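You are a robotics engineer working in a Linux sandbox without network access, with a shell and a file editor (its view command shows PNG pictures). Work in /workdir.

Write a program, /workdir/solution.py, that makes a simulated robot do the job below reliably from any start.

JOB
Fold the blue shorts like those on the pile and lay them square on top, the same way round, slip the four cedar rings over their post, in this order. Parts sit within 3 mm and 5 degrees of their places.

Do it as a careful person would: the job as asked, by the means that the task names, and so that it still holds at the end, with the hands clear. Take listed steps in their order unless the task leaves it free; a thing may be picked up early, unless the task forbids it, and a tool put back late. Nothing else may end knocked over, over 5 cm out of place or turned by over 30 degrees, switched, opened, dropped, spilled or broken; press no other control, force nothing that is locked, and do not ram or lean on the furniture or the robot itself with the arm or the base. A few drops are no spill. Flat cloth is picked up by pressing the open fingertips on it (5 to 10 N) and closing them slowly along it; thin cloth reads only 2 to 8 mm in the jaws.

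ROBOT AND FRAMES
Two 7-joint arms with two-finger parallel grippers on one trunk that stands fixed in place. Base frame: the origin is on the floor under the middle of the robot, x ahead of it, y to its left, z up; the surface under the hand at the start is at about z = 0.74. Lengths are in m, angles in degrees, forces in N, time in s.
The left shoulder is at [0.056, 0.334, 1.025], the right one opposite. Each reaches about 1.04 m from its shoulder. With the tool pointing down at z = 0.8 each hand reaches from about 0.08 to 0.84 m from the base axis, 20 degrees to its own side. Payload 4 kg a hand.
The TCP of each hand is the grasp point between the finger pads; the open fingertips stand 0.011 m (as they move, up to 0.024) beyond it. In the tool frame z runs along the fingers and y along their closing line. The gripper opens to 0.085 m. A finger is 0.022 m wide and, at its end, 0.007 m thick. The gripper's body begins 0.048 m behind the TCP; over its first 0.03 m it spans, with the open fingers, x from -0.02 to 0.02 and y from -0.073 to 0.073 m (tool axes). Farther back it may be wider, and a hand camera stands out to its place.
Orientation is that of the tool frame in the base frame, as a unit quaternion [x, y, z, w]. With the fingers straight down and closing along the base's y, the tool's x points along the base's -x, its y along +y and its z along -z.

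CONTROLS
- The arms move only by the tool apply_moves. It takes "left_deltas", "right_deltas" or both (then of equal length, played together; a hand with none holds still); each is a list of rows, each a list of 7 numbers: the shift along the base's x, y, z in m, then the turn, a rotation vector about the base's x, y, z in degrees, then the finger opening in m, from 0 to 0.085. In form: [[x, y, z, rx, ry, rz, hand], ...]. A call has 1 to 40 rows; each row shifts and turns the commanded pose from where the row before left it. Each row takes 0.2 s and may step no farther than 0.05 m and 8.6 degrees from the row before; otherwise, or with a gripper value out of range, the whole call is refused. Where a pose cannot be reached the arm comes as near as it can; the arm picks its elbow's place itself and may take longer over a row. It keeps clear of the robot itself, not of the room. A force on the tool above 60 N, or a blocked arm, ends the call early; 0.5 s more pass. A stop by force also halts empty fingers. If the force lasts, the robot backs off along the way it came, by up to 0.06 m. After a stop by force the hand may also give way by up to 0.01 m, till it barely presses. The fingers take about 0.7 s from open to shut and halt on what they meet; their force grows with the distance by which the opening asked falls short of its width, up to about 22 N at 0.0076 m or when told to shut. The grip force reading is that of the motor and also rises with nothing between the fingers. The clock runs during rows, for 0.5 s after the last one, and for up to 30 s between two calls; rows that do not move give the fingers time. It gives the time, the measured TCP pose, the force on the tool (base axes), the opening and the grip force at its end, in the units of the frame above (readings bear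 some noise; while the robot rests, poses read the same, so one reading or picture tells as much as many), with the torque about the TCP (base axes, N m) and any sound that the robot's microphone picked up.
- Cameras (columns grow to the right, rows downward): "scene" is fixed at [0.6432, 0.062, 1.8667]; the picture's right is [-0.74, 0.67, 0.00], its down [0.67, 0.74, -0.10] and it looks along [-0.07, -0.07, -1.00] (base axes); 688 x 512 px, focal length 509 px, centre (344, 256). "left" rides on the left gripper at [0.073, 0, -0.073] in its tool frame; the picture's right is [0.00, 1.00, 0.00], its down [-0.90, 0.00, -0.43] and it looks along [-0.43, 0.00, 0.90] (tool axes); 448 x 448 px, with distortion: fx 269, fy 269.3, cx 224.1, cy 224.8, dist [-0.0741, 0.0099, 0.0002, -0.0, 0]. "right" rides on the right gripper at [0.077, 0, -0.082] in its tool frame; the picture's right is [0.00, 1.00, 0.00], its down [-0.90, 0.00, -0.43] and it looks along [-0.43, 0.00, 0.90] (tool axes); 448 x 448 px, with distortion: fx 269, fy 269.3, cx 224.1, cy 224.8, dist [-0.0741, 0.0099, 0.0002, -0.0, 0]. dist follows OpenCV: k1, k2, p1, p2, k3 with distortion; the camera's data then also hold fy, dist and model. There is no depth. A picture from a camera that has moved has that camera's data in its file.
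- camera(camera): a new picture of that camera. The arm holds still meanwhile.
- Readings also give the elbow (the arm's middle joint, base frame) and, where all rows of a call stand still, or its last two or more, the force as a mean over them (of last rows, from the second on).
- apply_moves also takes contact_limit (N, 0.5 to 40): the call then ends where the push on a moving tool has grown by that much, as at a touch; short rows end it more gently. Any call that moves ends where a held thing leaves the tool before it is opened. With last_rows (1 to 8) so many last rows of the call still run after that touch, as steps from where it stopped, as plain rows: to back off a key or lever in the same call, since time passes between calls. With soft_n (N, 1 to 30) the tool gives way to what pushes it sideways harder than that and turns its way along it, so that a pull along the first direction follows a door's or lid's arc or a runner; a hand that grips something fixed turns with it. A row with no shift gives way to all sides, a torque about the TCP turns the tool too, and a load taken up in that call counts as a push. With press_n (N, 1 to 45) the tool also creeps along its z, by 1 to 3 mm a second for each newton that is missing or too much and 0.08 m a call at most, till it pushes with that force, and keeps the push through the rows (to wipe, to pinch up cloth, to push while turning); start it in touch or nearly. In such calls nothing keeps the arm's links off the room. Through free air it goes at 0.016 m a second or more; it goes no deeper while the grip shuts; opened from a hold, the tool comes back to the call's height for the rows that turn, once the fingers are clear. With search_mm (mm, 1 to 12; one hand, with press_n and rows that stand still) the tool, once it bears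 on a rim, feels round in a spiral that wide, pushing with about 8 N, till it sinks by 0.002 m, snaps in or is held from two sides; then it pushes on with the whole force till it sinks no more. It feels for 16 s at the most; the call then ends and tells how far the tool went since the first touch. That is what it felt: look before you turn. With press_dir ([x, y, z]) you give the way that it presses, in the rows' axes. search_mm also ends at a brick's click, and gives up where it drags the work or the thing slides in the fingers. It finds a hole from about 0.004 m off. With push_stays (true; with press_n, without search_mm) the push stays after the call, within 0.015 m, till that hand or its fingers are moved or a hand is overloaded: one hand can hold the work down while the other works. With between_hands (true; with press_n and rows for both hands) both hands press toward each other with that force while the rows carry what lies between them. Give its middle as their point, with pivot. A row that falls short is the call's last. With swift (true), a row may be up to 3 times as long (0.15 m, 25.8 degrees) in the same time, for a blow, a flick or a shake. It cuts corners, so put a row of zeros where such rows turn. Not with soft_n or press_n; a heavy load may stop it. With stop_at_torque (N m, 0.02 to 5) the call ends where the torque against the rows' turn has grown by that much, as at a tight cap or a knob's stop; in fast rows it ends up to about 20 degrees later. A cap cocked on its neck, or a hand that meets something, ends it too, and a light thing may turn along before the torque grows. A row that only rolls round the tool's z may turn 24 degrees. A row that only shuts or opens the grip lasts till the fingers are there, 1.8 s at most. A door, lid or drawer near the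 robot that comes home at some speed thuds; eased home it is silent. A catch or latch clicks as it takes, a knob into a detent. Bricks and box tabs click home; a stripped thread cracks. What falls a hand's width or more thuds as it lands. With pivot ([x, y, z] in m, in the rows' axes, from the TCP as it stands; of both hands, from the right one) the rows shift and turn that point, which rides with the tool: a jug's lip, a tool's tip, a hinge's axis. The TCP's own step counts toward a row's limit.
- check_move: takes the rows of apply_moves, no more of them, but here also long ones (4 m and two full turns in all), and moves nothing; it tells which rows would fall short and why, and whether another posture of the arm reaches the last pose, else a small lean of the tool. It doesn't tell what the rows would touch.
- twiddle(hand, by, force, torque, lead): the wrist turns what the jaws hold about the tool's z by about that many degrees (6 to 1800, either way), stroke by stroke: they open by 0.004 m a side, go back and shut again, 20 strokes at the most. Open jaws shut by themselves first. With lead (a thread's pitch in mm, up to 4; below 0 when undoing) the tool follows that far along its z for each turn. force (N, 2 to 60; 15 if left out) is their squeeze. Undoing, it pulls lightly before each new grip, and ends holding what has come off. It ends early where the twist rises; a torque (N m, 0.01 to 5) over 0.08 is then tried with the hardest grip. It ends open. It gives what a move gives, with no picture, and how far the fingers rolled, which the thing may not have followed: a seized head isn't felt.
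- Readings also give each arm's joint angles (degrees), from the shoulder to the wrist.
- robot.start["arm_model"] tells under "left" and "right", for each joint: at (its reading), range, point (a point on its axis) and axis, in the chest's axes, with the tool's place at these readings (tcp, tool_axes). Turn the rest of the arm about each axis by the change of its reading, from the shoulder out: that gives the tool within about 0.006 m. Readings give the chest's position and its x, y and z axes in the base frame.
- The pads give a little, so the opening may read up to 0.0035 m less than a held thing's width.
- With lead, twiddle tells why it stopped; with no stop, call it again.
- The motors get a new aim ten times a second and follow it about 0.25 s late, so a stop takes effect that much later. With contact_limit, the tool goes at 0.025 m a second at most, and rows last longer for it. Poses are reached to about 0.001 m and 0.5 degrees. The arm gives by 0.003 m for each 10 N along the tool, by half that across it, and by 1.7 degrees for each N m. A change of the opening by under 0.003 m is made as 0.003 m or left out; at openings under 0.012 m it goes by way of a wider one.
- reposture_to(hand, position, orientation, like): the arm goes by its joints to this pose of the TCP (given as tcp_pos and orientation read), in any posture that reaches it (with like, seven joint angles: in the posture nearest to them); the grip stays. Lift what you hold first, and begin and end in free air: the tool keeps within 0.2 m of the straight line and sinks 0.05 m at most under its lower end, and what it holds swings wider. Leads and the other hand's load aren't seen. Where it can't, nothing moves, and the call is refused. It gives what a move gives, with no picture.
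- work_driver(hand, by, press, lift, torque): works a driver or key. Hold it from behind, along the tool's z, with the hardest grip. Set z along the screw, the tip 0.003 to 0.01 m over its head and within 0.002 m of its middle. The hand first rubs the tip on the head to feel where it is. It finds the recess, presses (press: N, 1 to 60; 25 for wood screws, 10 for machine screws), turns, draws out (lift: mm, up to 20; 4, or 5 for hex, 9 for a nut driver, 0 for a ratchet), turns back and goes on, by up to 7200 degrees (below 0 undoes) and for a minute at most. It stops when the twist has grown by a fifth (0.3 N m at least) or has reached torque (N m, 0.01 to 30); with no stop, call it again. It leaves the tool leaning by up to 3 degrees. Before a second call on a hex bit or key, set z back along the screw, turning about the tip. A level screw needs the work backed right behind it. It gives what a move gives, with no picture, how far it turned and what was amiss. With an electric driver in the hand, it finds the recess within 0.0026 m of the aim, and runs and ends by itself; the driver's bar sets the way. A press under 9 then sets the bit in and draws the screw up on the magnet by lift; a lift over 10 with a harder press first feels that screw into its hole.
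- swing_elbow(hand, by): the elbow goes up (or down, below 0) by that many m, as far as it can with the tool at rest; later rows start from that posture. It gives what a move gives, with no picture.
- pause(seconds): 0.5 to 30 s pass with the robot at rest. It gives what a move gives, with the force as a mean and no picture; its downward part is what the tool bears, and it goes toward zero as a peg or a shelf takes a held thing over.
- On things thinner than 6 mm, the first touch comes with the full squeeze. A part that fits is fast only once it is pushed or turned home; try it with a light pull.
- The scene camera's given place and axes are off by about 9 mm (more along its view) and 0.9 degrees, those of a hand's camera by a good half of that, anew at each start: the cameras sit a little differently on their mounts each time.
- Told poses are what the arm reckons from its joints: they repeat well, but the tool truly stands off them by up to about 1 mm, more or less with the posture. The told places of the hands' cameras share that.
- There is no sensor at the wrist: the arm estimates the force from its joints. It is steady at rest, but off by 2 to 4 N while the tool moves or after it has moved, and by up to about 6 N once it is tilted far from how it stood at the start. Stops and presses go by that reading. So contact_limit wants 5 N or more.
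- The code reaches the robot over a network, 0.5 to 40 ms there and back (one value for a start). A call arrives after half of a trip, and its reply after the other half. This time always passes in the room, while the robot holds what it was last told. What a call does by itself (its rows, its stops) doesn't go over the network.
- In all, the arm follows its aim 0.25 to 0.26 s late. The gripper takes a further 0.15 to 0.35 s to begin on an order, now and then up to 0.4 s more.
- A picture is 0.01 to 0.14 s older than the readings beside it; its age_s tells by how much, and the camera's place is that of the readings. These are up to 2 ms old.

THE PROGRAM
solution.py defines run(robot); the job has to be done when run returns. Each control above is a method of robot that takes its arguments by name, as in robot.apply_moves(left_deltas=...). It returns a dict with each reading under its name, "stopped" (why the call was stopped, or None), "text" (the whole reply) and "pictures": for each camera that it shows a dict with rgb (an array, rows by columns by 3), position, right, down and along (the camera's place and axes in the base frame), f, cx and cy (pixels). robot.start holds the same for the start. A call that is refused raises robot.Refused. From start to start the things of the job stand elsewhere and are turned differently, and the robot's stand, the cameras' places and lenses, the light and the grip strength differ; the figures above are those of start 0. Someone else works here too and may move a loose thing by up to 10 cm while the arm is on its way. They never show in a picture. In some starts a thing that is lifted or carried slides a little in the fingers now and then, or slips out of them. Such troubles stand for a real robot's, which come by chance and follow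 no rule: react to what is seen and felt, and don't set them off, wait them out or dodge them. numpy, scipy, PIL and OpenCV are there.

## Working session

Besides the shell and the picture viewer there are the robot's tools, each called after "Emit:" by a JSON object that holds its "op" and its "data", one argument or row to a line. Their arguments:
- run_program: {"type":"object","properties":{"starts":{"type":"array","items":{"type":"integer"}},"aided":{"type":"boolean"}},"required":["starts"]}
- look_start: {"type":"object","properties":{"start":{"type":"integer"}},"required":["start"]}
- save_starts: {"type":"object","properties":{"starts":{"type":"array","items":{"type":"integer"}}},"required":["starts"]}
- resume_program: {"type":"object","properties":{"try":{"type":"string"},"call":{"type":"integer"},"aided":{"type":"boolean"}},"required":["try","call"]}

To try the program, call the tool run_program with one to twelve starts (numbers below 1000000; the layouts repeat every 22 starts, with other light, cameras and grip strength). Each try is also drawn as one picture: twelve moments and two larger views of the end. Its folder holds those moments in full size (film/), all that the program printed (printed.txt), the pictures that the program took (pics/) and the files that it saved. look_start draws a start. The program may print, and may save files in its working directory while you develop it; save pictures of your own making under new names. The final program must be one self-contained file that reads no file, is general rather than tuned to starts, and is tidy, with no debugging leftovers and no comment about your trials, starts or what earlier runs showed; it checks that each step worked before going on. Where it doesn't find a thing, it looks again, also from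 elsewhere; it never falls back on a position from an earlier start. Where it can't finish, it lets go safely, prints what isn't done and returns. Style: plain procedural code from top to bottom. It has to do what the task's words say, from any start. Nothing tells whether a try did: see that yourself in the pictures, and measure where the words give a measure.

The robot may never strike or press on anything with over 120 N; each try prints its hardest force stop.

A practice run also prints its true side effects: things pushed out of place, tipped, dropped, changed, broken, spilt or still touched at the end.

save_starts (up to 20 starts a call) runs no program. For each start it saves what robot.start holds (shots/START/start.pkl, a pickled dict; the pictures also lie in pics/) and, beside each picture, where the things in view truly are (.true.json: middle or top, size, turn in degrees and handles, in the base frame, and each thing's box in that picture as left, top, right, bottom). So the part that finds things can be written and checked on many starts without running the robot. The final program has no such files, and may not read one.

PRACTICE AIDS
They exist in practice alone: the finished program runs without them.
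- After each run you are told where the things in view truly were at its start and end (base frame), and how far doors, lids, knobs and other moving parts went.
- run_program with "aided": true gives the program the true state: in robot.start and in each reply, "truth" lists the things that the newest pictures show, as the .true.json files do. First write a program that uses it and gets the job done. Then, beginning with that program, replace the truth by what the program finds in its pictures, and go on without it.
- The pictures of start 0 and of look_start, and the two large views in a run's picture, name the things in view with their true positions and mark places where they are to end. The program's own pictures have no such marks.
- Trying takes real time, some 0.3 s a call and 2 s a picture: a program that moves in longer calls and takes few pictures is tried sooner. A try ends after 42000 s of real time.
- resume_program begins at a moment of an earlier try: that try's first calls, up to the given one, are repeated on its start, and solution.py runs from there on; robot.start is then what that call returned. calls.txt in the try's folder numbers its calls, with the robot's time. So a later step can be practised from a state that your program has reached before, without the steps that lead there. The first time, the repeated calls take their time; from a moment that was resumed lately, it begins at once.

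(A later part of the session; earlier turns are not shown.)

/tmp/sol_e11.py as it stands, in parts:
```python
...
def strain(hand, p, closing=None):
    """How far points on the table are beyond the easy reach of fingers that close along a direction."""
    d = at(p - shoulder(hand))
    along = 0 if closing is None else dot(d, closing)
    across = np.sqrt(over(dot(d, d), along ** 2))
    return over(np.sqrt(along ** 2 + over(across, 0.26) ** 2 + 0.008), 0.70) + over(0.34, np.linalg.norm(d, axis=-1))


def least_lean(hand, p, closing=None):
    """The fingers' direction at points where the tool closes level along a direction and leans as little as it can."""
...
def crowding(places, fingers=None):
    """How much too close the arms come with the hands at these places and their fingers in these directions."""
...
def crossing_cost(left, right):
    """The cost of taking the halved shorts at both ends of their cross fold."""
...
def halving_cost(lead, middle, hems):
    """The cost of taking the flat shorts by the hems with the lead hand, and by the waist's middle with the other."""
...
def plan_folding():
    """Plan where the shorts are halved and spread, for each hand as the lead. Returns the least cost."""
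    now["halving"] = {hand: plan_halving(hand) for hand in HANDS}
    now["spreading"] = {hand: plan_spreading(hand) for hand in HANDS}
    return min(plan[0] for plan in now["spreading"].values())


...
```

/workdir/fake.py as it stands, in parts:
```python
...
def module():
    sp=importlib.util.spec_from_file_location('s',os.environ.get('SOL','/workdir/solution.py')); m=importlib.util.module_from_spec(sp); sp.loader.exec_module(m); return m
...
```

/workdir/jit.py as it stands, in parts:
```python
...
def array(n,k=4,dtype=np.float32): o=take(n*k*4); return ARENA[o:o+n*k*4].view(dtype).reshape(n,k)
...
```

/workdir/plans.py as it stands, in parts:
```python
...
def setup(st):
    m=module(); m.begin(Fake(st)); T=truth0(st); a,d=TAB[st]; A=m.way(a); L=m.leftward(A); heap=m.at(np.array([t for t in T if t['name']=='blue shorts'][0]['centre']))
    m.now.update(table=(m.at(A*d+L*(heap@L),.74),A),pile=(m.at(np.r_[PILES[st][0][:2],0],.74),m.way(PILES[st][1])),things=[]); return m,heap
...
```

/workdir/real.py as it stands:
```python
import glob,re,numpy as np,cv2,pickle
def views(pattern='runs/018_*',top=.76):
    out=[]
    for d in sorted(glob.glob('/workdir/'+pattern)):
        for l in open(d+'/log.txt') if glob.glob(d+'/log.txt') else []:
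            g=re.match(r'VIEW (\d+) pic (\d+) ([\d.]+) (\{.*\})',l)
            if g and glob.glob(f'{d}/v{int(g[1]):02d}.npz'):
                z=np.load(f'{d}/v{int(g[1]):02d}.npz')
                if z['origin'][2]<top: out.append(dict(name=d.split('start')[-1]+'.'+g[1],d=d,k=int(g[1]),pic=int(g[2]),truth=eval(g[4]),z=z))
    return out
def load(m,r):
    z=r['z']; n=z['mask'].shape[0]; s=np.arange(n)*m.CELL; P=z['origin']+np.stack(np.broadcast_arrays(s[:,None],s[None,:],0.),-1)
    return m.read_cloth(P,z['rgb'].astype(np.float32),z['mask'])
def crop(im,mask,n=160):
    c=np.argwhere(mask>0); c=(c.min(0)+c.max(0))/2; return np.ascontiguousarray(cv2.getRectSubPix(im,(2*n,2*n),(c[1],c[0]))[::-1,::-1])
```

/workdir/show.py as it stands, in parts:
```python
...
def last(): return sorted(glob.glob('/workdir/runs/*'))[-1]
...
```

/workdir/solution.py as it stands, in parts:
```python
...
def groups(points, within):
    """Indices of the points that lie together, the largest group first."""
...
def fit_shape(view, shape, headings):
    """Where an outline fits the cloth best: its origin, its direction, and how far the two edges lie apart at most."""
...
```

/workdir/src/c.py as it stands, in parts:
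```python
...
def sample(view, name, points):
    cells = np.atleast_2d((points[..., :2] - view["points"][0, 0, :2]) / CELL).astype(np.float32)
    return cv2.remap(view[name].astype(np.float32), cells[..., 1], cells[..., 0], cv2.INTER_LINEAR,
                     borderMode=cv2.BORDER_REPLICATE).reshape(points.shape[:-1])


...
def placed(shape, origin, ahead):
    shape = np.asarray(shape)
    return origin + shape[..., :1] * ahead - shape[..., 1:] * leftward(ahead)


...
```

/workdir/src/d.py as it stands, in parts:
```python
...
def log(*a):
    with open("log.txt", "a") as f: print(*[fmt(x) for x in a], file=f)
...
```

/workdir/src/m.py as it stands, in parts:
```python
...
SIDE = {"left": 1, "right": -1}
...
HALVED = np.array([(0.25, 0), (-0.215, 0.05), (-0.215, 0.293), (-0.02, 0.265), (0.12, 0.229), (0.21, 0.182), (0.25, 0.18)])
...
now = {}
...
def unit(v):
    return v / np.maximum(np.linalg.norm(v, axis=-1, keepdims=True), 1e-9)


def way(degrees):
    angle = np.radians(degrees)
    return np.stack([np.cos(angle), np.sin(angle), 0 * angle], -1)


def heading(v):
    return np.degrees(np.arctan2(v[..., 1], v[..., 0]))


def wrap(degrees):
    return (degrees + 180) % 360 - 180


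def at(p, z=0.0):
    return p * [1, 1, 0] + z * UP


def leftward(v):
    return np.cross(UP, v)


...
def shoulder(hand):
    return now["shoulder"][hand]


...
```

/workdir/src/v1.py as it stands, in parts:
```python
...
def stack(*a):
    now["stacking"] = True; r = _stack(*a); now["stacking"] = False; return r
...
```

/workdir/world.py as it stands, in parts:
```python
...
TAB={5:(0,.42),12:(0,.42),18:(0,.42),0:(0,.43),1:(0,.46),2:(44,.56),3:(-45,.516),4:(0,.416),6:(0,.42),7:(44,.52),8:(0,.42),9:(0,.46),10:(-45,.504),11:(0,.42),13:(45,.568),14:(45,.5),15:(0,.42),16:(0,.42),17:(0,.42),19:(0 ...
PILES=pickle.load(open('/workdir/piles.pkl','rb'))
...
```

View /workdir/v/a.png

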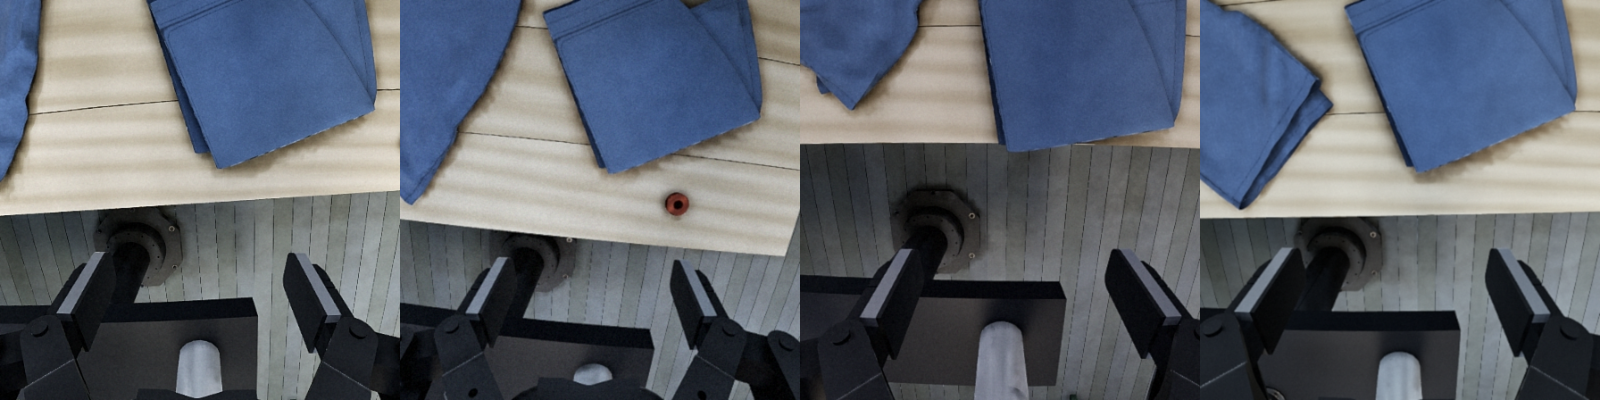

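```bash
cd /workdir && cat > pt.py <<'E'
# true pose of the pile's two garments over a run, against what the program found
import sys,re,glob,pickle,numpy as np
from fake import module
m=module()
for d in sorted(glob.glob(f'runs/{sys.argv[1]}_*'),key=lambda d:int(d.split('start')[-1])):
    out=[]; n=0; last=None; T={}
    for f in sorted(glob.glob(d+'/s0*.pkl')):
        t=[t for t in pickle.load(open(f,'rb'))['truth'] or [] if t['name']=='folded shorts']
        T[int(f.split('/s')[-1][:3])]=t
    for l in open(d+'/log.txt'):
        g=re.match(r'VIEW \d+ pic (\d+)',l)
        if g: n=int(g[1])
        if l.startswith(('> drag','> push','> stack')): out.append(l[2:6])
        g=re.match(r'< fit_shape (.*)',l)
        if g: last=eval(g[1])
        if l.startswith('PILE ') and last:
            t=max(T.get(n,[]),T.get(n-1,[]),key=len); top=[x for x in t if x['centre'][2]>.757]; low=[x for x in t if x['centre'][2]<.757]
            if top:
                a=m.way(top[0]['yaw']+90); loc=lambda p:(int(1000*(p@a)),int(-1000*p@m.leftward(a))); o=np.array(top[0]['centre'])-m.placed((.130,.1517),0,a)
                out.append(f"e{loc(m.placed((.13,.15),np.array(last[0]),np.array(last[1]))-m.placed((.13,.15),o,a))}{m.wrap(m.heading(np.array(last[1]))-m.heading(a)):+.0f} m{last[2]*1000:.0f}"+(f" low{loc(np.array(low[0]['centre'])-top[0]['centre'])}{m.wrap(low[0]['yaw']-top[0]['yaw']):+.0f}" if low else ''))
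    print(d.split('start')[-1],' | '.join(out).replace(', ',','))
E
python3 pt.py 022; python3 pt.py 023
```

```text
0 drag | e(1,0)-1 m11 low(-5,-7)-3 | push | e(0,0)+0 m10 low(-8,-10)-2 | push | e(0,1)+1 m11 low(-12,-6)-1 | push | e(0,0)+1 m12 low(-14,0)+1
2 drag | e(-1,0)-0 m6 low(-4,-31)-3 | e(-2,0)-1 m6 low(-6,-10)-3 | e(-2,0)-0 m6 low(-6,-10)-2 | push | e(-4,0)-0 m9 low(0,-24)-4 | push | e(-2,-3)-1 m9 low(0,-8)-4 | push
3 drag | e(2,0)-0 m11 low(-4,-6)-3 | e(2,0)-0 m8 low(-8,-14)-2 | e(2,1)-1 m7 low(-8,-14)-3 | e(1,0)-1 m7 low(-8,-15)-3 | e(1,2)-1 m10 low(-9,-15)-3 | e(1,2)-1 m10 low(-9,-15)-3 | push | e(3,1)-0 m9 low(-8,0)-2 | push | e(2,2)-0 m9 low(-14,-1)-3
4 drag | e(1,5)-1 m40 low(-7,-36)-2 | push | e(0,27)-1 m20 low(-9,4)-4 | push | e(0,27)-1 m21 low(-9,4)-4 | push | e(0,27)-1 m21 low(-9,4)-4 | push | e(0,26)-1 m21 low(-9,4)-4 | push | e(0,26)-1 m21 low(-9,4)-4 | push | e(0,26)-1 m21 low(-9,4)-4 | push | e(0,26)-1 m21 low(-9,4)-4 | push | e(0,26)-1 m21 low(-9,4)-4 | push | e(0,26)-1 m21 low(-9,4)-4 | push | e(0,26)-1 m21 low(-9,4)-4
6 drag | e(0,0)-0 m11 low(-8,-12)-3 | push | e(-1,0)+0 m8 low(-10,-7)-2
7 drag | e(0,0)-0 m7 low(-7,-30)-2 | e(0,0)-0 m6 low(-11,-27)-2 | push | e(1,0)-0 m6 low(1,-15)-4 | push | e(0,0)-1 m7 low(0,-8)-5 | push | e(0,-1)-0 m10 low(-7,-12)-4
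8 drag | e(-1,3)-1 m9 low(-11,-23)-3 | push | e(0,2)+0 m11 low(-10,-1)-1 | push | e(0,2)+0 m12 low(-7,-6)-1
10 drag | e(0,0)-1 m6 low(-8,-15)-3 | e(0,-1)-0 m9 low(-5,-30)-2 | e(0,-1)-0 m11 low(-6,-31)-2 | e(0,0)-0 m10 low(-6,-30)-2 | e(0,0)-0 m10 low(-6,-30)-2 | e(0,-1)-0 m10 low(-6,-31)-2 | push | e(1,0)-1 m11 low(-4,-7)-3 | push | e(0,-2)-0 m8 low(-11,-11)-1 | push | e(0,-1)-1 m9 low(-14,-1)-1 | push | e(-1,0)+0 m9 low(-15,-6)+0
13 
14 drag | e(0,2)-1 m11 low(1,-27)-3 | e(0,2)-1 m11 low(1,-27)-3 | e(1,2)-1 m10 low(2,-27)-3 | e(0,2)-1 m11 low(2,-27)-3 | e(0,2)-1 m10 low(2,-27)-3 | e(1,2)-1 m11 low(2,-27)-3 | push | e(-3,1)-1 m11 low(-12,-5)-4 | push | e(-5,0)-0 m13 low(-4,-16)-3 | push | e(-5,-1)-1 m12 low(-6,-12)-4
17 drag | e(0,2)-1 m8 low(-10,-21)-3 | push | e(0,0)-0 m12 low(-8,-5)-2 | push | e(-1,1)-0 m14 low(-8,-9)-2
20 drag | e(0,0)-1 m7 low(-10,-27)-3 | e(2,3)-1 m29 low(0,-31)-2 | push | e(3,1)-0 m22 low(-10,-12)-1 | push | e(3,1)-0 m31 low(-14,-7)+0
0 drag | e(0,0)-1 m12 low(-5,-8)-3 | push | e(1,0)-1 m9 low(-11,-6)-2 | push | e(0,0)+0 m10 low(-11,-7)-1
1 drag | e(1,1)-0 m11 low(-6,0)-2 | push | e(0,0)-0 m7 low(-13,-8)-1 | push | e(0,2)-1 m7 low(-7,-15)-2 | push | e(-1,1)-0 m7 low(-7,-17)-1
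3 drag | e(2,1)-0 m8 low(-4,-5)-2 | drag | e(1,1)-0 m8 low(-8,-12)-2 | drag | e(1,1)-1 m7 low(-8,-13)-3 | push | e(0,1)+0 m10 low(1,-28)-2 | drag | e(0,0)-1 m10 low(2,-28)-3 | e(0,2)-0 m15 low(2,-28)-3 | stac | push | e(-6,0)+2 m30 low(-11,-26)-2 | push | e(-7,-1)+1 m29 low(-7,1)-3 | push | e(-6,-1)+0 m28 low(-8,1)-3 | push | e(-6,-1)+2 m29 low(-8,0)-2
4 drag | e(2,2)+0 m9 low(-6,-2)-2 | push | e(0,5)-3 m29 low(-7,6)-2 | push | e(0,5)-1 m25 low(-6,0)-3
6 drag | e(0,0)-1 m10 low(-9,-22)-3 | e(0,0)-0 m11 low(-9,-22)-3 | stac | push | e(0,0)-0 m10 low(-8,-15)-3 | push | e(0,0)+0 m11 low(-6,-9)-2 | push | e(0,0)-0 m11 low(-7,-9)-3
8 drag | e(0,2)+1 m32 low(6,-22)-6 | e(0,2)+0 m33 low(9,-17)-6 | stac | push | e(-1,0)+6 m13 low(5,-9)-5 | push | e(-1,0)+6 m13 low(5,-9)-5
9 drag | e(0,0)-0 m12 low(-4,-4)-3 | e(1,0)-1 m11 low(-4,-4)-3 | stac | push | e(3,-2)-0 m52 low(-12,-9)-2 | push | e(2,-1)-1 m52 low(-8,-13)-2
11 drag | e(0,0)-1 m6 low(-9,-18)-2 | push | e(0,1)-0 m9 low(-13,0)-2 | push | e(1,1)-1 m8 low(-12,-6)-2
12 drag | e(0,2)-1 m7 low(-10,-27)-3 | push | e(0,0)-0 m12 low(-6,-19)+1 | push | e(0,0)+0 m15 low(-12,-20)+0
15 drag | e(1,0)-1 m10 low(-8,-15)-2 | e(0,0)-1 m11 low(-8,-15)-2 | stac | push | e(-1,-1)-1 m20 low(-13,0)-2
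17 drag | e(1,1)-1 m8 low(-10,-25)-3 | push | e(2,0)-0 m15 low(-11,-10)-2
20 drag | e(1,1)-1 m7 low(-11,-26)-3 | drag | e(3,2)-2 m29 low(0,-32)-3 | e(3,2)-2 m30 low(0,-32)-3 | stac | push | e(-33,24)+17 m62 low(-11,-12)-1 | push | e(-35,28)+18 m64 low(-14,0)-1
```

```bash
cd /workdir && for d in runs/023_start{0,3,8,15} runs/021_start* ; do echo $d $(stat -c %y $d/solution.py $d/s001.pkl $d/log.txt $d/film.png 2>/dev/null | cut -c12-19); done | head -8; python3 - <<'E'
import real,re,glob
print('halving grips: hem gap after grip / after lift; result lies_open')
for d in sorted(glob.glob('/workdir/runs/02[013]_*')):
    L=open(d+'/log.txt').read()
    for part in L.split('> halve')[1:]:
        lead=part.split()[1][0]; pre=part.split('< halve')[0]; g=re.findall(lead+r':\[.*?\] lean\d+ F\[.*?\] g([\d.]+)',pre.split('< grip')[0])[-1]; g2=re.findall(lead+r':\[.*?\] lean\d+ F\[.*?\] g([\d.]+)',pre.split('< grip')[1])[:1]
        before=re.findall(r"VIEW \d+ pic \d+ ([\d.]+).*'lies_open': ([\d.]+)",L[:L.index(part)])[-1]; after=re.search(r"VIEW \d+ pic \d+ ([\d.]+).*'lies_open': ([\d.]+)",part); fit=re.search(r'< fit_shape.*, ([\d.]+)\]\n',part)
        print(d[-11:].split('/')[-1],lead,g,g2,'before',before,'after',after and after.groups(),fit and fit[1])
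E
```

```text
runs/023_start0 07:56:35 07:57:12 09:33:53 00:00:00
runs/023_start3 07:55:53 07:56:26 09:31:09 00:00:00
runs/023_start8 07:56:28 07:57:04 09:52:38 00:00:00
runs/023_start15 07:55:49 07:56:28 09:39:15 00:00:00
runs/021_start14 05:14:28 00:00:00
runs/021_start16 05:14:27 00:00:00
runs/021_start20 05:14:28 00:00:00
runs/021_start21 05:14:28 00:00:00
halving grips: hem gap after grip / after lift; result lies_open
020_start1 r 0.0032 ['0.0032'] before ('0.214', '0.89') after ('0.121', '0.5') 0.056
020_start11 r 0.0096 ['0.0096'] before ('0.222', '0.92') after ('0.117', '0.49') 0.052
020_start15 r 0.0052 ['0.0028'] before ('0.201', '0.83') after ('0.118', '0.49') 0.059
020_start3 l 0.0035 ['0.0019'] before ('0.224', '0.91') after ('0.118', '0.48') 0.032
020_start3 l 0.0059 ['0.0019'] before ('0.211', '0.85') after ('0.115', '0.47') 0.023
020_start6 l 0.0065 ['0.0027'] before ('0.185', '0.76') after ('0.12', '0.5') 0.037
020_start8 r 0.0096 ['0.0091'] before ('0.212', '0.87') after ('0.115', '0.47') 0.042Traceback (most recent call last):
  File "<stdin>", line 4, in <module>
FileNotFoundError: [Errno 2] No such file or directory: '/workdir/runs/021_start14/log.txt'
```

```bash
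cd /workdir && python3 - <<'E'
import real,re,glob
for d in sorted(glob.glob('/workdir/runs/023_*')):
    L=open(d+'/log.txt').read()
    for part in L.split('> halve')[1:]:
        lead=part.split()[1][0]; pre=part.split('< halve')[0]; g=re.findall(lead+r':\[.*?\] lean\d+ F\[.*?\] g([\d.]+)',pre.split('< grip')[0])[-1]; g2=re.findall(lead+r':\[.*?\] lean\d+ F\[.*?\] g([\d.]+)',pre.split('< grip')[1])[:1]
        before=re.findall(r"VIEW \d+ pic \d+ ([\d.]+).*'lies_open': ([\d.]+)",L[:L.index(part)])[-1]; after=re.search(r"VIEW \d+ pic \d+ ([\d.]+).*'lies_open': ([\d.]+)",part); fit=re.search(r'< fit_shape.*, ([\d.]+)\]\n',part)
        print(d[-11:].split('/')[-1],lead,g,g2,'before',before,'after',after and after.groups(),fit and fit[1])
E
cat > st.py <<'E'
# halved strips in their own frame, with the HALVED outline
import sys,real,re,cv2,numpy as np
from fake import module
m=module(); ims=[]; W,H=200,300
for r in real.views('runs/02[0-9]_*'):
    L=open(r['d']+'/log.txt').read(); pre=L[:L.index(f"VIEW {r['k']} ")].split('\nVIEW')[-1]; g=re.search(r'< halve (\[.*\])',pre)
    if not g: continue
    v=real.load(m,r); o,a,e=m.fit_shape(v,m.HALVED,[m.heading(np.array(eval(g[1])))])
    s=v['shade']; hp=s-cv2.GaussianBlur(s,(0,0),4); v['g']=np.clip(150+hp*350+(s-np.median(s[v['mask']>0]))*100,0,255); v['g'][v['mask']==0]=235
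    u,w=np.meshgrid(np.linspace(.3,-.27,H),np.linspace(-.04,.34,W),indexing='ij'); im=cv2.cvtColor(m.sample(v,'g',m.placed(np.stack([u,w],-1),o,a)).astype(np.uint8),cv2.COLOR_GRAY2BGR)
    px=lambda u,w:(int((w+.04)/.38*W),int((.3-u)/.57*H)); cv2.polylines(im,[np.int32([px(*p) for p in m.HALVED])],True,(0,200,255),1)
    for k,p in enumerate(r['truth'].get('own_corners') or []): cv2.circle(im,px((p-o)@a,-(p-o)@m.leftward(a)),4,(0,160,0) if k<2 else (0,0,255),1)
    cv2.putText(im,f"{r['d'].split('/')[-1][1:3]}/{r['name']} m{e*1000:.0f} z{(r['truth']['top_z']-.74)*1000:.0f} {pre.split('> halve')[1].split()[1][0]}",(2,11),0,.4,(0,0,200),1,cv2.LINE_AA); ims.append(im)
ims=ims[-int(sys.argv[1]):]; ims+=[ims[0]*0]*(-len(ims)%8); cv2.imwrite('v/a.png',np.vstack([np.hstack(ims[k:k+8]) for k in range(0,len(ims),8)]))
E
sed -i 's/^def views(pattern/def views(pattern/' real.py; python3 st.py 16
```

```text
023_start15 r 0.0032 ['0.0032'] before ('0.207', '0.85') after ('0.116', '0.48') 0.028
023_start17 r 0.0032 ['0.0021'] before ('0.222', '0.9') after ('0.131', '0.54') 0.136
023_start20 r 0.0036 ['0.0036'] before ('0.211', '0.85') after ('0.123', '0.5') 0.053
023_start3 r 0.0041 ['0.0041'] before ('0.227', '0.91') after ('0.123', '0.5') 0.033
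023_start6 l 0.0085 ['0.0037'] before ('0.215', '0.89') after ('0.123', '0.51') 0.05
023_start8 l 0.0035 ['0.0035'] before ('0.196', '0.8') after ('0.116', '0.47') 0.023
023_start9 l 0.005 ['0.004'] before ('0.203', '0.82') after ('0.112', '0.46') 0.04
```

View /workdir/v/a.png

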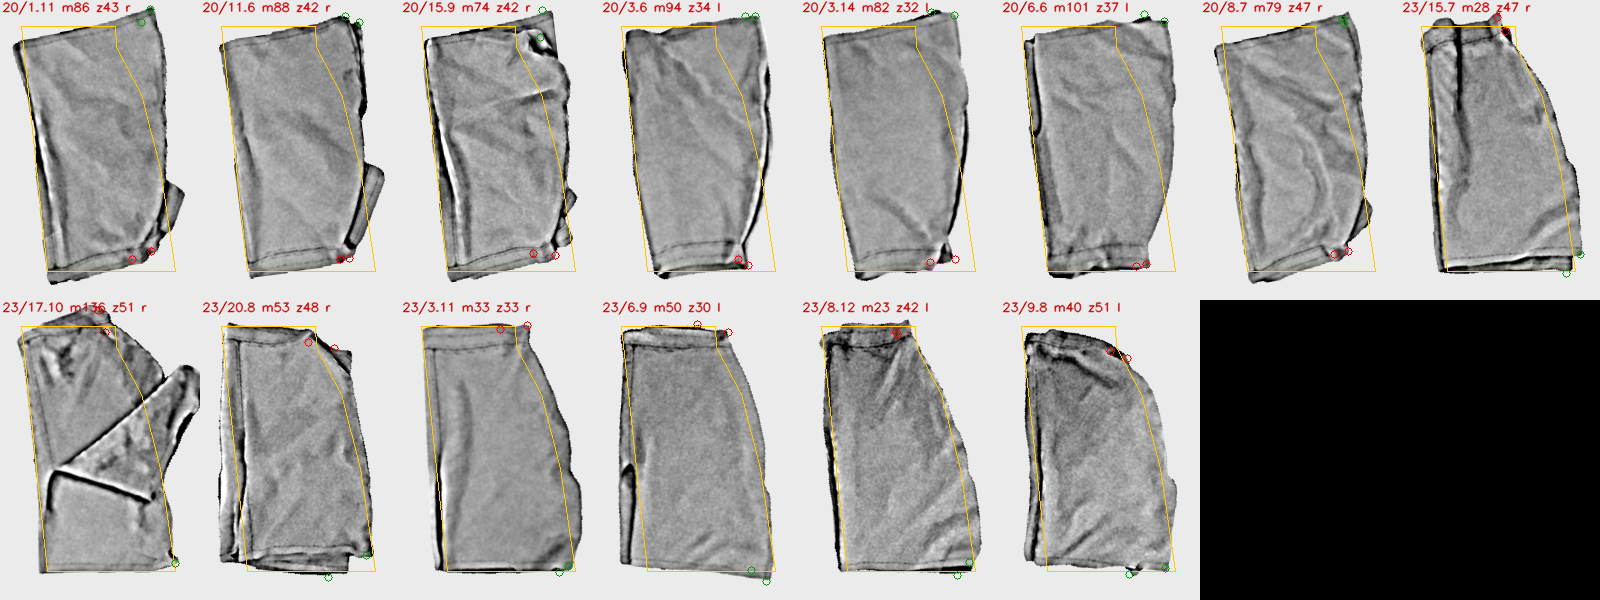

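```bash
cd /workdir && ls start0/pics shots/8/pics shots/3/pics 2>/dev/null; python3 - <<'E'
import cv2,numpy as np,json
a=cv2.imread('runs/023_start8/film.png'); print(a.shape); 
b=a[int(a.shape[0]*.55):]; cv2.imwrite('v/a.png',cv2.resize(b,None,fx=1400/b.shape[1],fy=1400/b.shape[1],interpolation=cv2.INTER_AREA))
for t in json.load(open('shots/8/pics/000_scene.true.json')): print(t)
E
```

```text
shots/3/pics:
000_left.json
000_left.png
000_left.true.json
000_right.json
000_right.png
000_right.true.json
000_scene.json
000_scene.png
000_scene.true.json

shots/8/pics:
000_left.json
000_left.png
000_left.true.json
000_right.json
000_right.png
000_right.true.json
000_scene.json
000_scene.png
000_scene.true.json

start0/pics:
000_left.json
000_left.png
000_right.json
000_right.png
000_scene.json
000_scene.png
(1000, 1280, 3)
time_s
things
```

View /workdir/v/a.png

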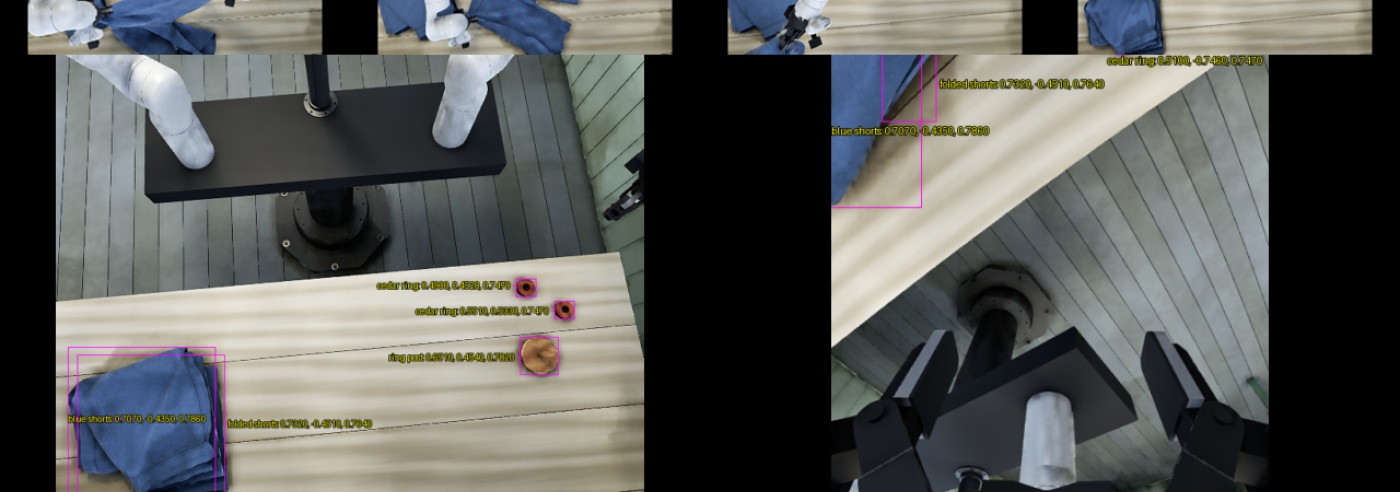

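```bash
cd /workdir && python3 seq.py 023 200 8 3:13:16 9:10:13 15:9:13 17:10:12 && python3 plans.py 2 7 13 14 2>&1 | tail -12; cat plans.py | cut -c1-260; cp v/a.png v/b.png; python3 seq.py 023 200 8 3:13:16 9:10:13 15:9:13 17:10:12
```

```text
 2 | half l1.24 r0.36 | spread l1.57 r1.84 | open l2.08 r1.82 | hgrip 0.09 cross 0.84 stack 0.01 move 0.26 -45 cpu 18.8
 7 | half l1.14 r0.15 | spread l1.43 r1.13 | open l1.32 r1.62 | hgrip 0.31 cross 0.54 stack 0.00 move 0.18 -38 cpu 22.0
13 | half l1.08 r0.33 | spread l1.39 r1.66 | open l1.85 r1.64 | hgrip 0.09 cross 0.85 stack 0.37 move 0.28 -60 cpu 20.3
14 | half l1.15 r0.12 | spread l1.41 r1.03 | open l1.20 r1.61 | hgrip 0.05 cross 0.52 stack 0.19 move 0.11 -22 cpu 23.8
import sys,numpy as np,cv2,pickle,time
from fake import module,truth0,Fake
from world import TAB,PILES
from multiprocessing import Pool
FLAT=np.array([(0,-.178),(.04,-.185),(.26,-.27),(.46,-.285),(.46,-.03),(.28,0),(.46,.03),(.46,.285),(.26,.27),(.04,.185),(0,.178)])
def setup(st):
    m=module(); m.begin(Fake(st)); T=truth0(st); a,d=TAB[st]; A=m.way(a); L=m.leftward(A); heap=m.at(np.array([t for t in T if t['name']=='blue shorts'][0]['centre']))
    m.now.update(table=(m.at(A*d+L*(heap@L),.74),A),pile=(m.at(np.r_[PILES[st][0][:2],0],.74),m.way(PILES[st][1])),things=[]); return m,heap
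def job(st):
    m,heap=setup(st); im=np.full((270,330,3),255,np.uint8); S=170; t=time.time()
    px=lambda P: np.round(np.c_[165-np.atleast_2d(P)[:,1]*S,245-np.atleast_2d(P)[:,0]*S]).astype(np.int32)
    def poly(P,c): cv2.polylines(im,[px(P)],True,c,1,cv2.LINE_AA)
    poly(np.array([m.on_table(u,v) for u,v in ((0,-.8),(0,.8),(.72,.8),(.72,-.8))]),(0,0,0)); poly(m.placed(m.PILE,*m.now['pile']),(200,0,0))
    for h in m.HANDS: cv2.circle(im,tuple(px(m.shoulder(h))[0]),int(.95*S),(200,200,200)); cv2.circle(im,tuple(px(m.shoulder(h))[0]),3,(0,0,0),-1)
    m.now['shorts']=m.at(heap,.74)+m.way(np.arange(0,360,1.))*[.14,.14,0]+np.outer(m.way(np.arange(0,360,1.))@m.leftward(m.now['table'][1]),m.leftward(m.now['table'][1]))*.025; poly(m.now['shorts'],(150,150,150))
    home=m.now['pile']; B=m.now['pile']=m.choose_berth(); m.plan_folding(); H=m.now['halving']; Sp=m.now['spreading']; Op={h:m.plan_opening(h,.45) for h in m.HANDS}
    c,p,f=min(Sp.values(),key=lambda x:x[0]); poly(m.placed(FLAT,p,-f),(0,150,0))
    lead=min(m.HANDS,key=lambda h:m.halving_cost(h,p+.02*f,p-.42*f)+H[h][0]); hc=m.halving_cost(lead,p+.02*f,p-.42*f); c,p,f=H[lead]; a=m.way(m.heading(f)-90+6); strip=m.placed(m.HALVED,p+.027*m.leftward(a),a); poly(strip,(0,0,255)); poly(m.placed(m.PILE,*B),(
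    cv2.putText(im,f"{st} hems {lead}",(5,15),0,.5,(0,0,0))
    return im,' | '.join([f'{st:2d}']+[f"{n} "+' '.join(f"{h[0]}{D[h][0]:.2f}" for h in D) for n,D in (('half',H),('spread',Sp),('open',Op))])+f" | hgrip {hc:.2f} cross {m.crossing_cost(p,p-.24*m.leftward(a)*-1*-1):.2f} stack {m.stacking_cost(B):.2f} move {m.s
if __name__=='__main__':
  with Pool(2) as p: R=p.map(job,map(int,sys.argv[1:]))
  ims=[r[0] for r in R]; print(*[r[1] for r in R],sep='\n')
  while len(ims)%4: ims.append(ims[0]*0+255)
  cv2.imwrite('v/a.png',np.vstack([np.hstack(ims[k:k+4]) for k in range(0,len(ims),4)]))
```

View /workdir/v/a.png

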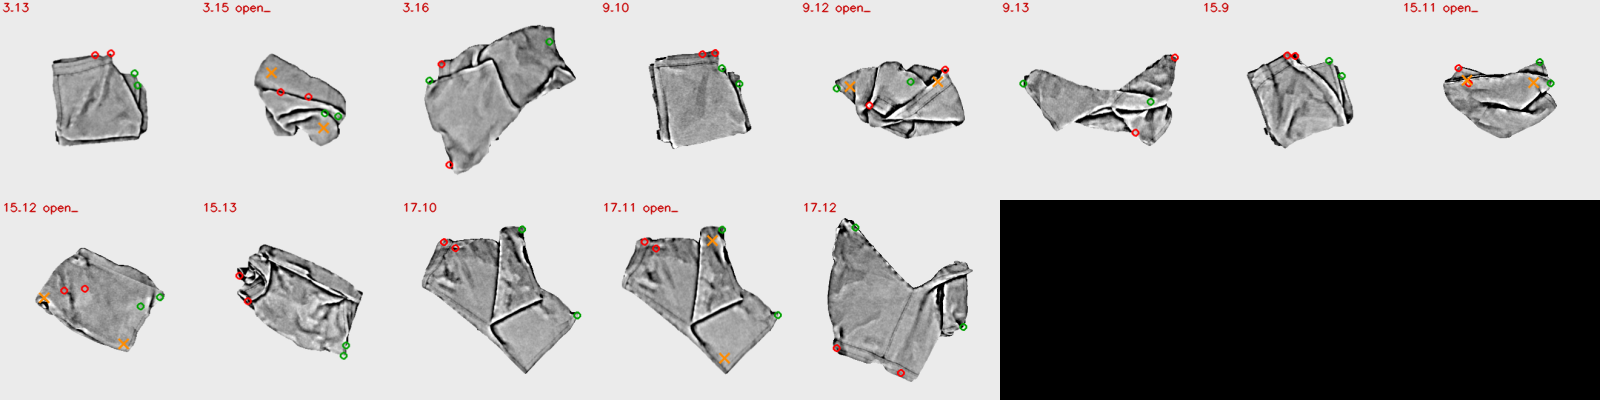

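View /workdir/v/b.png

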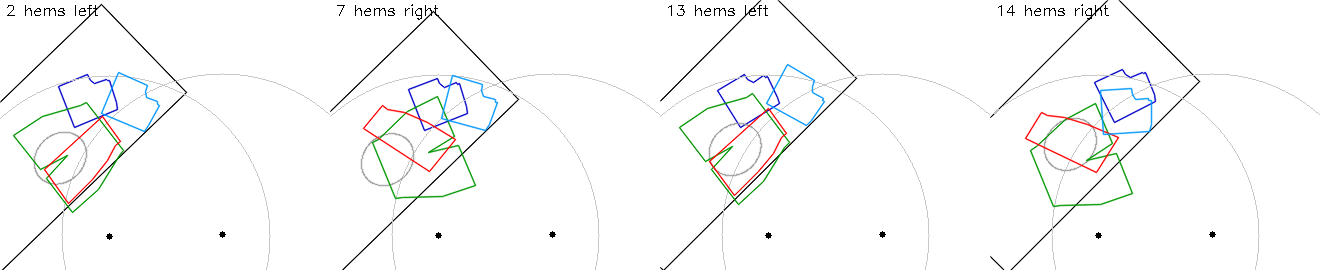

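```bash
cd /workdir && cat src/s.py && python3 -c "
from world import TAB,PILES
print({k:TAB[k] for k in sorted(TAB)}); print({k:([round(x,2) for x in PILES[k][0][:2]],round(PILES[k][1])) for k in (2,7,13,14,3,10,20)})"; cat x6.py | cut -c1-330
```

```text
# ---------------------------------------------------------------- the table and what is on it

def brightening(pictures, normal, offsets, along):
    """How strongly the pictures turn from dark to bright across a line, for each offset along its normal."""
    points = TABLE * UP + offsets[:, None, None] * normal + along[:, None] * leftward(normal)
    total = np.zeros(len(offsets))
    for picture in pictures:
        rgb, seen = colours(picture, points)
        shade = np.log(rgb.sum(-1) + 30)
        seen &= (rgb.max(-1) > 30) & ~blue(rgb)
        step = shade[4:] - shade[:-4]
        total[2:-2] += (np.sign(step) * np.clip(abs(step) - 0.15, 0, 0.5) * (seen[4:] & seen[:-4])).sum(1)
    return gaussian_filter1d(total, 1)


def find_table(first, later):
    """The middle of the table's front edge and the direction into the table. Its ends show only in later pictures."""
    offsets, angles = np.arange(0.3, 0.65, 0.004), np.arange(-70, 70.1, 1.0)
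    scores = np.array([brightening(first, way(a), offsets, np.arange(-0.7, 0.7, 0.02)) for a in angles])
    best = np.unravel_index(scores.argmax(), scores.shape)
    ahead, front = way(angles[best[0]]), offsets[best[1]]
    middles, depths = np.arange(-0.45, 0.45, 0.004), front + np.arange(0.02, TABLE_DEPTH, 0.02)
    right = brightening(first + later, leftward(ahead), middles - TABLE_LENGTH / 2, -depths)
    left = brightening(first + later, -leftward(ahead), -middles[::-1] - TABLE_LENGTH / 2, depths)[::-1]
    return at(front * ahead + bool(later) * middles[(left + right).argmax()] * leftward(ahead), TABLE), ahead


def on_table(depth, along):
    """The point so far into the table and so far to the left of its middle."""
    front, ahead = now["table"]
    return front + np.multiply.outer(depth, ahead) + np.multiply.outer(along, leftward(ahead))


def off_table(points, margin):
    """How far points lie outside the table top, shrunk by a margin."""
    front, ahead = now["table"]
    depth, along = dot(points - front, ahead), dot(points - front, leftward(ahead))
    return over(abs(depth - TABLE_DEPTH / 2), TABLE_DEPTH / 2 - margin) + over(abs(along), TABLE_LENGTH / 2 - margin)


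def on_pile(points, margin, pose=None):
    return depth_in(points, *(pose or now["pile"]), (-margin, FOLDED_LENGTH + margin), (-FOLDED_WIDTH - margin, margin))


def scan(depth=0.21, shift=0.0):
    """Pictures along the whole table."""
    pictures = []
    for along in (0.57, 0.19, -0.19, -0.57):
        target = on_table(depth, along + shift)
        hand = nearest(target)
        pictures.append(glance(hand, target, 0.52, np.clip(wrap(heading(now["table"][1]) - outward(hand, target)), -60, 60)))
    return pictures


def list_things(pictures):
    """The loose rings and the post in the pictures, each at the place given by the nearest of them."""
    things = []
    found = [wooden_things(picture, on_table(TABLE_DEPTH / 2, 0), 0.85) for picture in pictures]
    for kind in ("post", "ring"):
        seen = sorted(((span(p, picture["position"]), k, p) for k, picture in enumerate(pictures) for p in found[k][kind]),
                      key=lambda s: s[:2])
        for group in groups([s[2] for s in seen], 0.036):
            place = seen[group[0]][2]
            if all(span(place, t["place"]) > 0.07 for t in things if t["kind"] == "post"):
                things.append({"kind": kind, "place": place})
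    return things


def every(kind):
    return [thing for thing in now["things"] if thing["kind"] == kind]


def find_things(pictures):
    """Find the post and the rings that are not yet on it, looking again from elsewhere while some are missing."""
    for depth, shift in ((0.21, 0), (0.42, -0.1), (0.12, 0.15), (None, None)):
        now["things"] = list_things(pictures)
        if len(every("post")) == 1 and len(every("ring")) >= 4 - now["threaded"]:
            return True
        if depth:
            pictures += scan(depth, shift)
    return False


def find_blue(pictures):
    """The middles of the blue things on the table, the largest first."""
    points = grid(on_table(TABLE_DEPTH / 2, 0) + 0.015 * UP, 0.9, 0.006)
    votes = np.zeros(points.shape[:2])
    for picture in pictures:
        rgb, seen = colours(picture, points)
        votes += seen * np.where(blue(rgb), 1, -1.1)
    cloth = closed((votes > 0) & (off_table(points, 0) == 0), 0.006, 0.006).astype(np.uint8)
    parts = max((blobs(cv2.erode(cloth, disk(depth, 0.006)), 15) for depth in (0.03, 0.05, 0.07)), key=lambda parts: min(len(parts), 2))
    return [points[part].mean(0) for part in parts]


def survey():
    """Find the table, the rings, the post, the pile and the shorts, and calibrate both hands' cameras."""
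    pictures = [dict(picture, camera=name, gap=OPEN) for name, picture in now["robot"].start["pictures"].items()]
    now.update(table=find_table(pictures, []), threaded=0)
    views = scan()
    now["table"] = find_table(pictures, views)
    if not find_things(views):
        return False
    for hand in HANDS[::-1]:
        rings = sorted(every("ring"), key=lambda ring: abs(span(ring["place"], shoulder(hand)) - 0.55))
        if not any(calibrate(hand, ring["place"]) for ring in rings):
            return False
    now["table"] = find_table(pictures, views)
    if not find_things(views):
        return False
    places = find_blue(views)[:2]
    if len(places) < 2:
        places = find_blue(scan(0.4, 0.1))[:2]
    views = [view for view in (look(place, 0.45, PILE_HEIGHT - 0.004, pile=True) for place in places) if view]
    if len(views) < 2:
        return False
    fits = [fit_shape(view, PILE, range(0, 360, 45)) for view in views]
    k = np.argmin([fit[2] for fit in fits])
    now.update(pile=fits[k][:2], outline=PILE, height=PILE_HEIGHT - 0.004, shorts=views[1 - k]["edge"])
    return fits[k][2] < 0.03
{0: (0, 0.43), 1: (0, 0.46), 2: (44, 0.56), 3: (-45, 0.516), 4: (0, 0.416), 5: (0, 0.42), 6: (0, 0.42), 7: (44, 0.52), 8: (0, 0.42), 9: (0, 0.46), 10: (-45, 0.504), 11: (0, 0.42), 12: (0, 0.42), 13: (45, 0.568), 14: (45, 0.5), 15: (0, 0.42), 16: (0, 0.42), 17: (0, 0.42), 18: (0, 0.42), 19: (0, 0.42), 20: (-45, 0.516), 21: (0, 0.42)}
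{2: ([np.float64(0.7), np.float64(0.53)], 22), 7: ([np.float64(0.68), np.float64(0.42)], 22), 13: ([np.float64(0.69), np.float64(0.5)], 31), 14: ([np.float64(0.72), np.float64(0.24)], 27), 3: ([np.float64(0.35), np.float64(-0.67)], -47), 10: ([np.float64(0.32), np.float64(-0.79)], -50), 20: ([np.float64(0.42), np.float64(-0.62)], -45)}
# spread, halve, stack in the local model
from lab import *
from fake import truth0
import traceback
def job(A):
    st,kind,steps=A; m,w=setup(st,**KINDS[kind]); m.STEPS=steps
    heap=m.at(np.array([t for t in truth0(st) if t['name']=='blue shorts'][0]['centre']),.74); m.now['shorts']=heap+m.way(np.arange(0,360,1.))*.15
    setpile(w,*m.choose_berth()); m.now.update(outline=m.PILE,height=.028); m.plan_folding()
    c,p,f=min(m.now['spreading'].values(),key=lambda c:c[0]); w.c.flat(p+.02*f,-f); w.c.settle(); m.now['shorts']=np.array([m.at(w.c.x.mean(0),.74)])
    ims=[w.shot(f'{st} k{kind}',size=200)]; out=[]; t=time.time(); m.find_pile=lambda:0
    def wrap(n):
        f=getattr(m,n)
        def g(*a):
            t0=w.simt; k=len(out); r=f(*a)
            if len(out)==k: out.append(f'{n[:6]}({w.simt-t0:.0f})'); ims.append(w.shot(n[:5]+(' '+txt(judge(m,w,*m.now['pile'])) if n=='stack' else ''),size=200,pile=n=='stack',half=.22 if n=='stack' else .3))
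            return r
        setattr(m,n,g)
    for q in ('open_out','spread','halve','stack','take_up','fetch'): wrap(q)
    try: r=m.fold_shorts()
    except Exception: r=traceback.format_exc()
    print(A,r,*out,w.warn,f'cpu {time.time()-t:.0f}',txt(judge(m,w,*m.now['pile'])) if r is True else '',flush=True); ims=ims[:1]+ims[1:][-2:]; return np.hstack(ims+[ims[0]*0]*(3-len(ims)))
if __name__=='__main__':
    grid(pmap(job,[(int(s),k%3,1) for k,s in enumerate(sys.argv[1:])]),2)
```

```bash
cd /workdir && cat > y1.py <<'E'
import sys,numpy as np
from plans import *
def job(st):
    m,heap=setup(st); m.now['pile']=(np.array([9,9,.74]),m.way(0)); m.plan_folding(); H=m.now['halving']; Sp=m.now['spreading']; out=[]; F,A=m.now['table']
    loc=lambda p:np.round([(p-F)@A,(p-m.shoulder('right'))@m.leftward(A)],2).tolist()
    for lead in m.HANDS:
        c,p,f=H[lead]; pt=lambda b,s:p-b*f+s*m.leftward(f); L,R=pt(0,.005),pt(.24,.03); across=m.unit(R-L)
        places={'left':m.at(L+.03*across,.77),'right':m.at(R-.04*across,.77)}; fingers={h:m.unit(m.least_lean(h,places[h],across)+.15*m.SIDE[h]*across) for h in m.HANDS}
        out.append(f"  half {lead} {c:.2f} waist heading {m.wrap(m.heading(f)-90-m.heading(A)):.0f} hems{loc(pt(0,.21))} waist{loc(pt(0,-.21))} cross {m.crossing_cost(L,R):.2f} crowd {m.crowding(places,fingers):.3f} strain {[round(float(m.strain(h,places[h]-.05*m.SIDE[h]*across,across)),3) for h in m.HANDS]} L{loc(L)} R{loc(R)}")
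    for lead in m.HANDS:
        c,p,f=Sp[lead]; out.append(f"  spread {lead} {c:.2f} waist {loc(p)} hems {loc(p-.44*f)} grips "+' '.join(f"{h}:{m.halving_cost(h,p+.02*f,p-.42*f):.2f}" for h in m.HANDS))
    return f'{st}\n'+'\n'.join(out)
with Pool(2) as p: print(*p.map(job,map(int,sys.argv[1:])),sep='\n')
E
OMP_NUM_THREADS=1 python3 y1.py 2 7 13 14 3
```

```text
2
  half left 0.74 waist heading -104 hems[0.3, 0.26] waist[0.2, -0.15] cross 0.53 crowd 0.000 strain [0.0, 0.0] L[0.25, 0.06] R[0.02, 0.14]
  half right 0.30 waist heading -6 hems[0.06, 0.22] waist[0.48, 0.17] cross 0.16 crowd 0.000 strain [0.0, 0.008] L[0.27, 0.19] R[0.21, -0.04]
  spread left 0.99 waist [0.19, -0.09] hems [0.3, 0.34] grips left:0.09 right:4.02
  spread right 1.22 waist [0.07, 0.37] hems [0.39, 0.07] grips left:0.13 right:2.57
7
  half left 0.46 waist heading -96 hems[0.27, 0.22] waist[0.23, -0.2] cross 0.26 crowd 0.000 strain [0.0, 0.0] L[0.25, 0.02] R[0.01, 0.07]
  half right 0.12 waist heading 1 hems[0.06, 0.21] waist[0.48, 0.21] cross 0.09 crowd 0.000 strain [0.0, 0.0] L[0.27, 0.21] R[0.24, -0.03]
  spread left 0.68 waist [0.23, -0.07] hems [0.34, 0.36] grips left:0.09 right:4.04
  spread right 0.83 waist [0.11, 0.37] hems [0.43, 0.06] grips left:0.13 right:2.56
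13
  half left 0.89 waist heading -105 hems[0.3, 0.28] waist[0.2, -0.12] cross 0.62 crowd 0.000 strain [0.0, 0.0] L[0.25, 0.08] R[0.03, 0.17]
  half right 0.32 waist heading -8 hems[0.04, 0.25] waist[0.46, 0.19] cross 0.09 crowd 0.000 strain [0.0, 0.0] L[0.25, 0.22] R[0.19, -0.02]
  spread left 1.13 waist [0.17, -0.18] hems [0.34, 0.22] grips left:0.11 right:4.26
  spread right 1.40 waist [0.07, 0.36] hems [0.38, 0.05] grips left:0.11 right:2.62
14
  half left 0.38 waist heading -98 hems[0.28, 0.14] waist[0.22, -0.27] cross 0.18 crowd 0.000 strain [0.0, 0.0] L[0.25, -0.06] R[0.02, -0.0]
  half right 0.11 waist heading 8 hems[0.04, 0.19] waist[0.46, 0.24] cross 0.09 crowd 0.000 strain [0.0, 0.0] L[0.25, 0.21] R[0.25, -0.03]
  spread left 0.53 waist [0.23, -0.23] hems [0.34, 0.2] grips left:0.09 right:4.05
  spread right 0.70 waist [0.11, 0.35] hems [0.42, 0.04] grips left:0.21 right:2.38
3
  half left 0.13 waist heading 8 hems[0.04, 0.49] waist[0.46, 0.55] cross 0.09 crowd 0.000 strain [0.0, 0.0] L[0.25, 0.52] R[0.25, 0.28]
  half right 0.33 waist heading 90 hems[0.03, 0.23] waist[0.03, 0.65] cross 0.25 crowd 0.003 strain [0.023, 0.0] L[0.03, 0.44] R[0.27, 0.41]
  spread left 0.50 waist [0.21, 0.7] hems [0.32, 0.28] grips left:4.01 right:0.09
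  spread right 0.71 waist [0.11, 0.12] hems [0.42, 0.43] grips left:2.52 right:0.16
```

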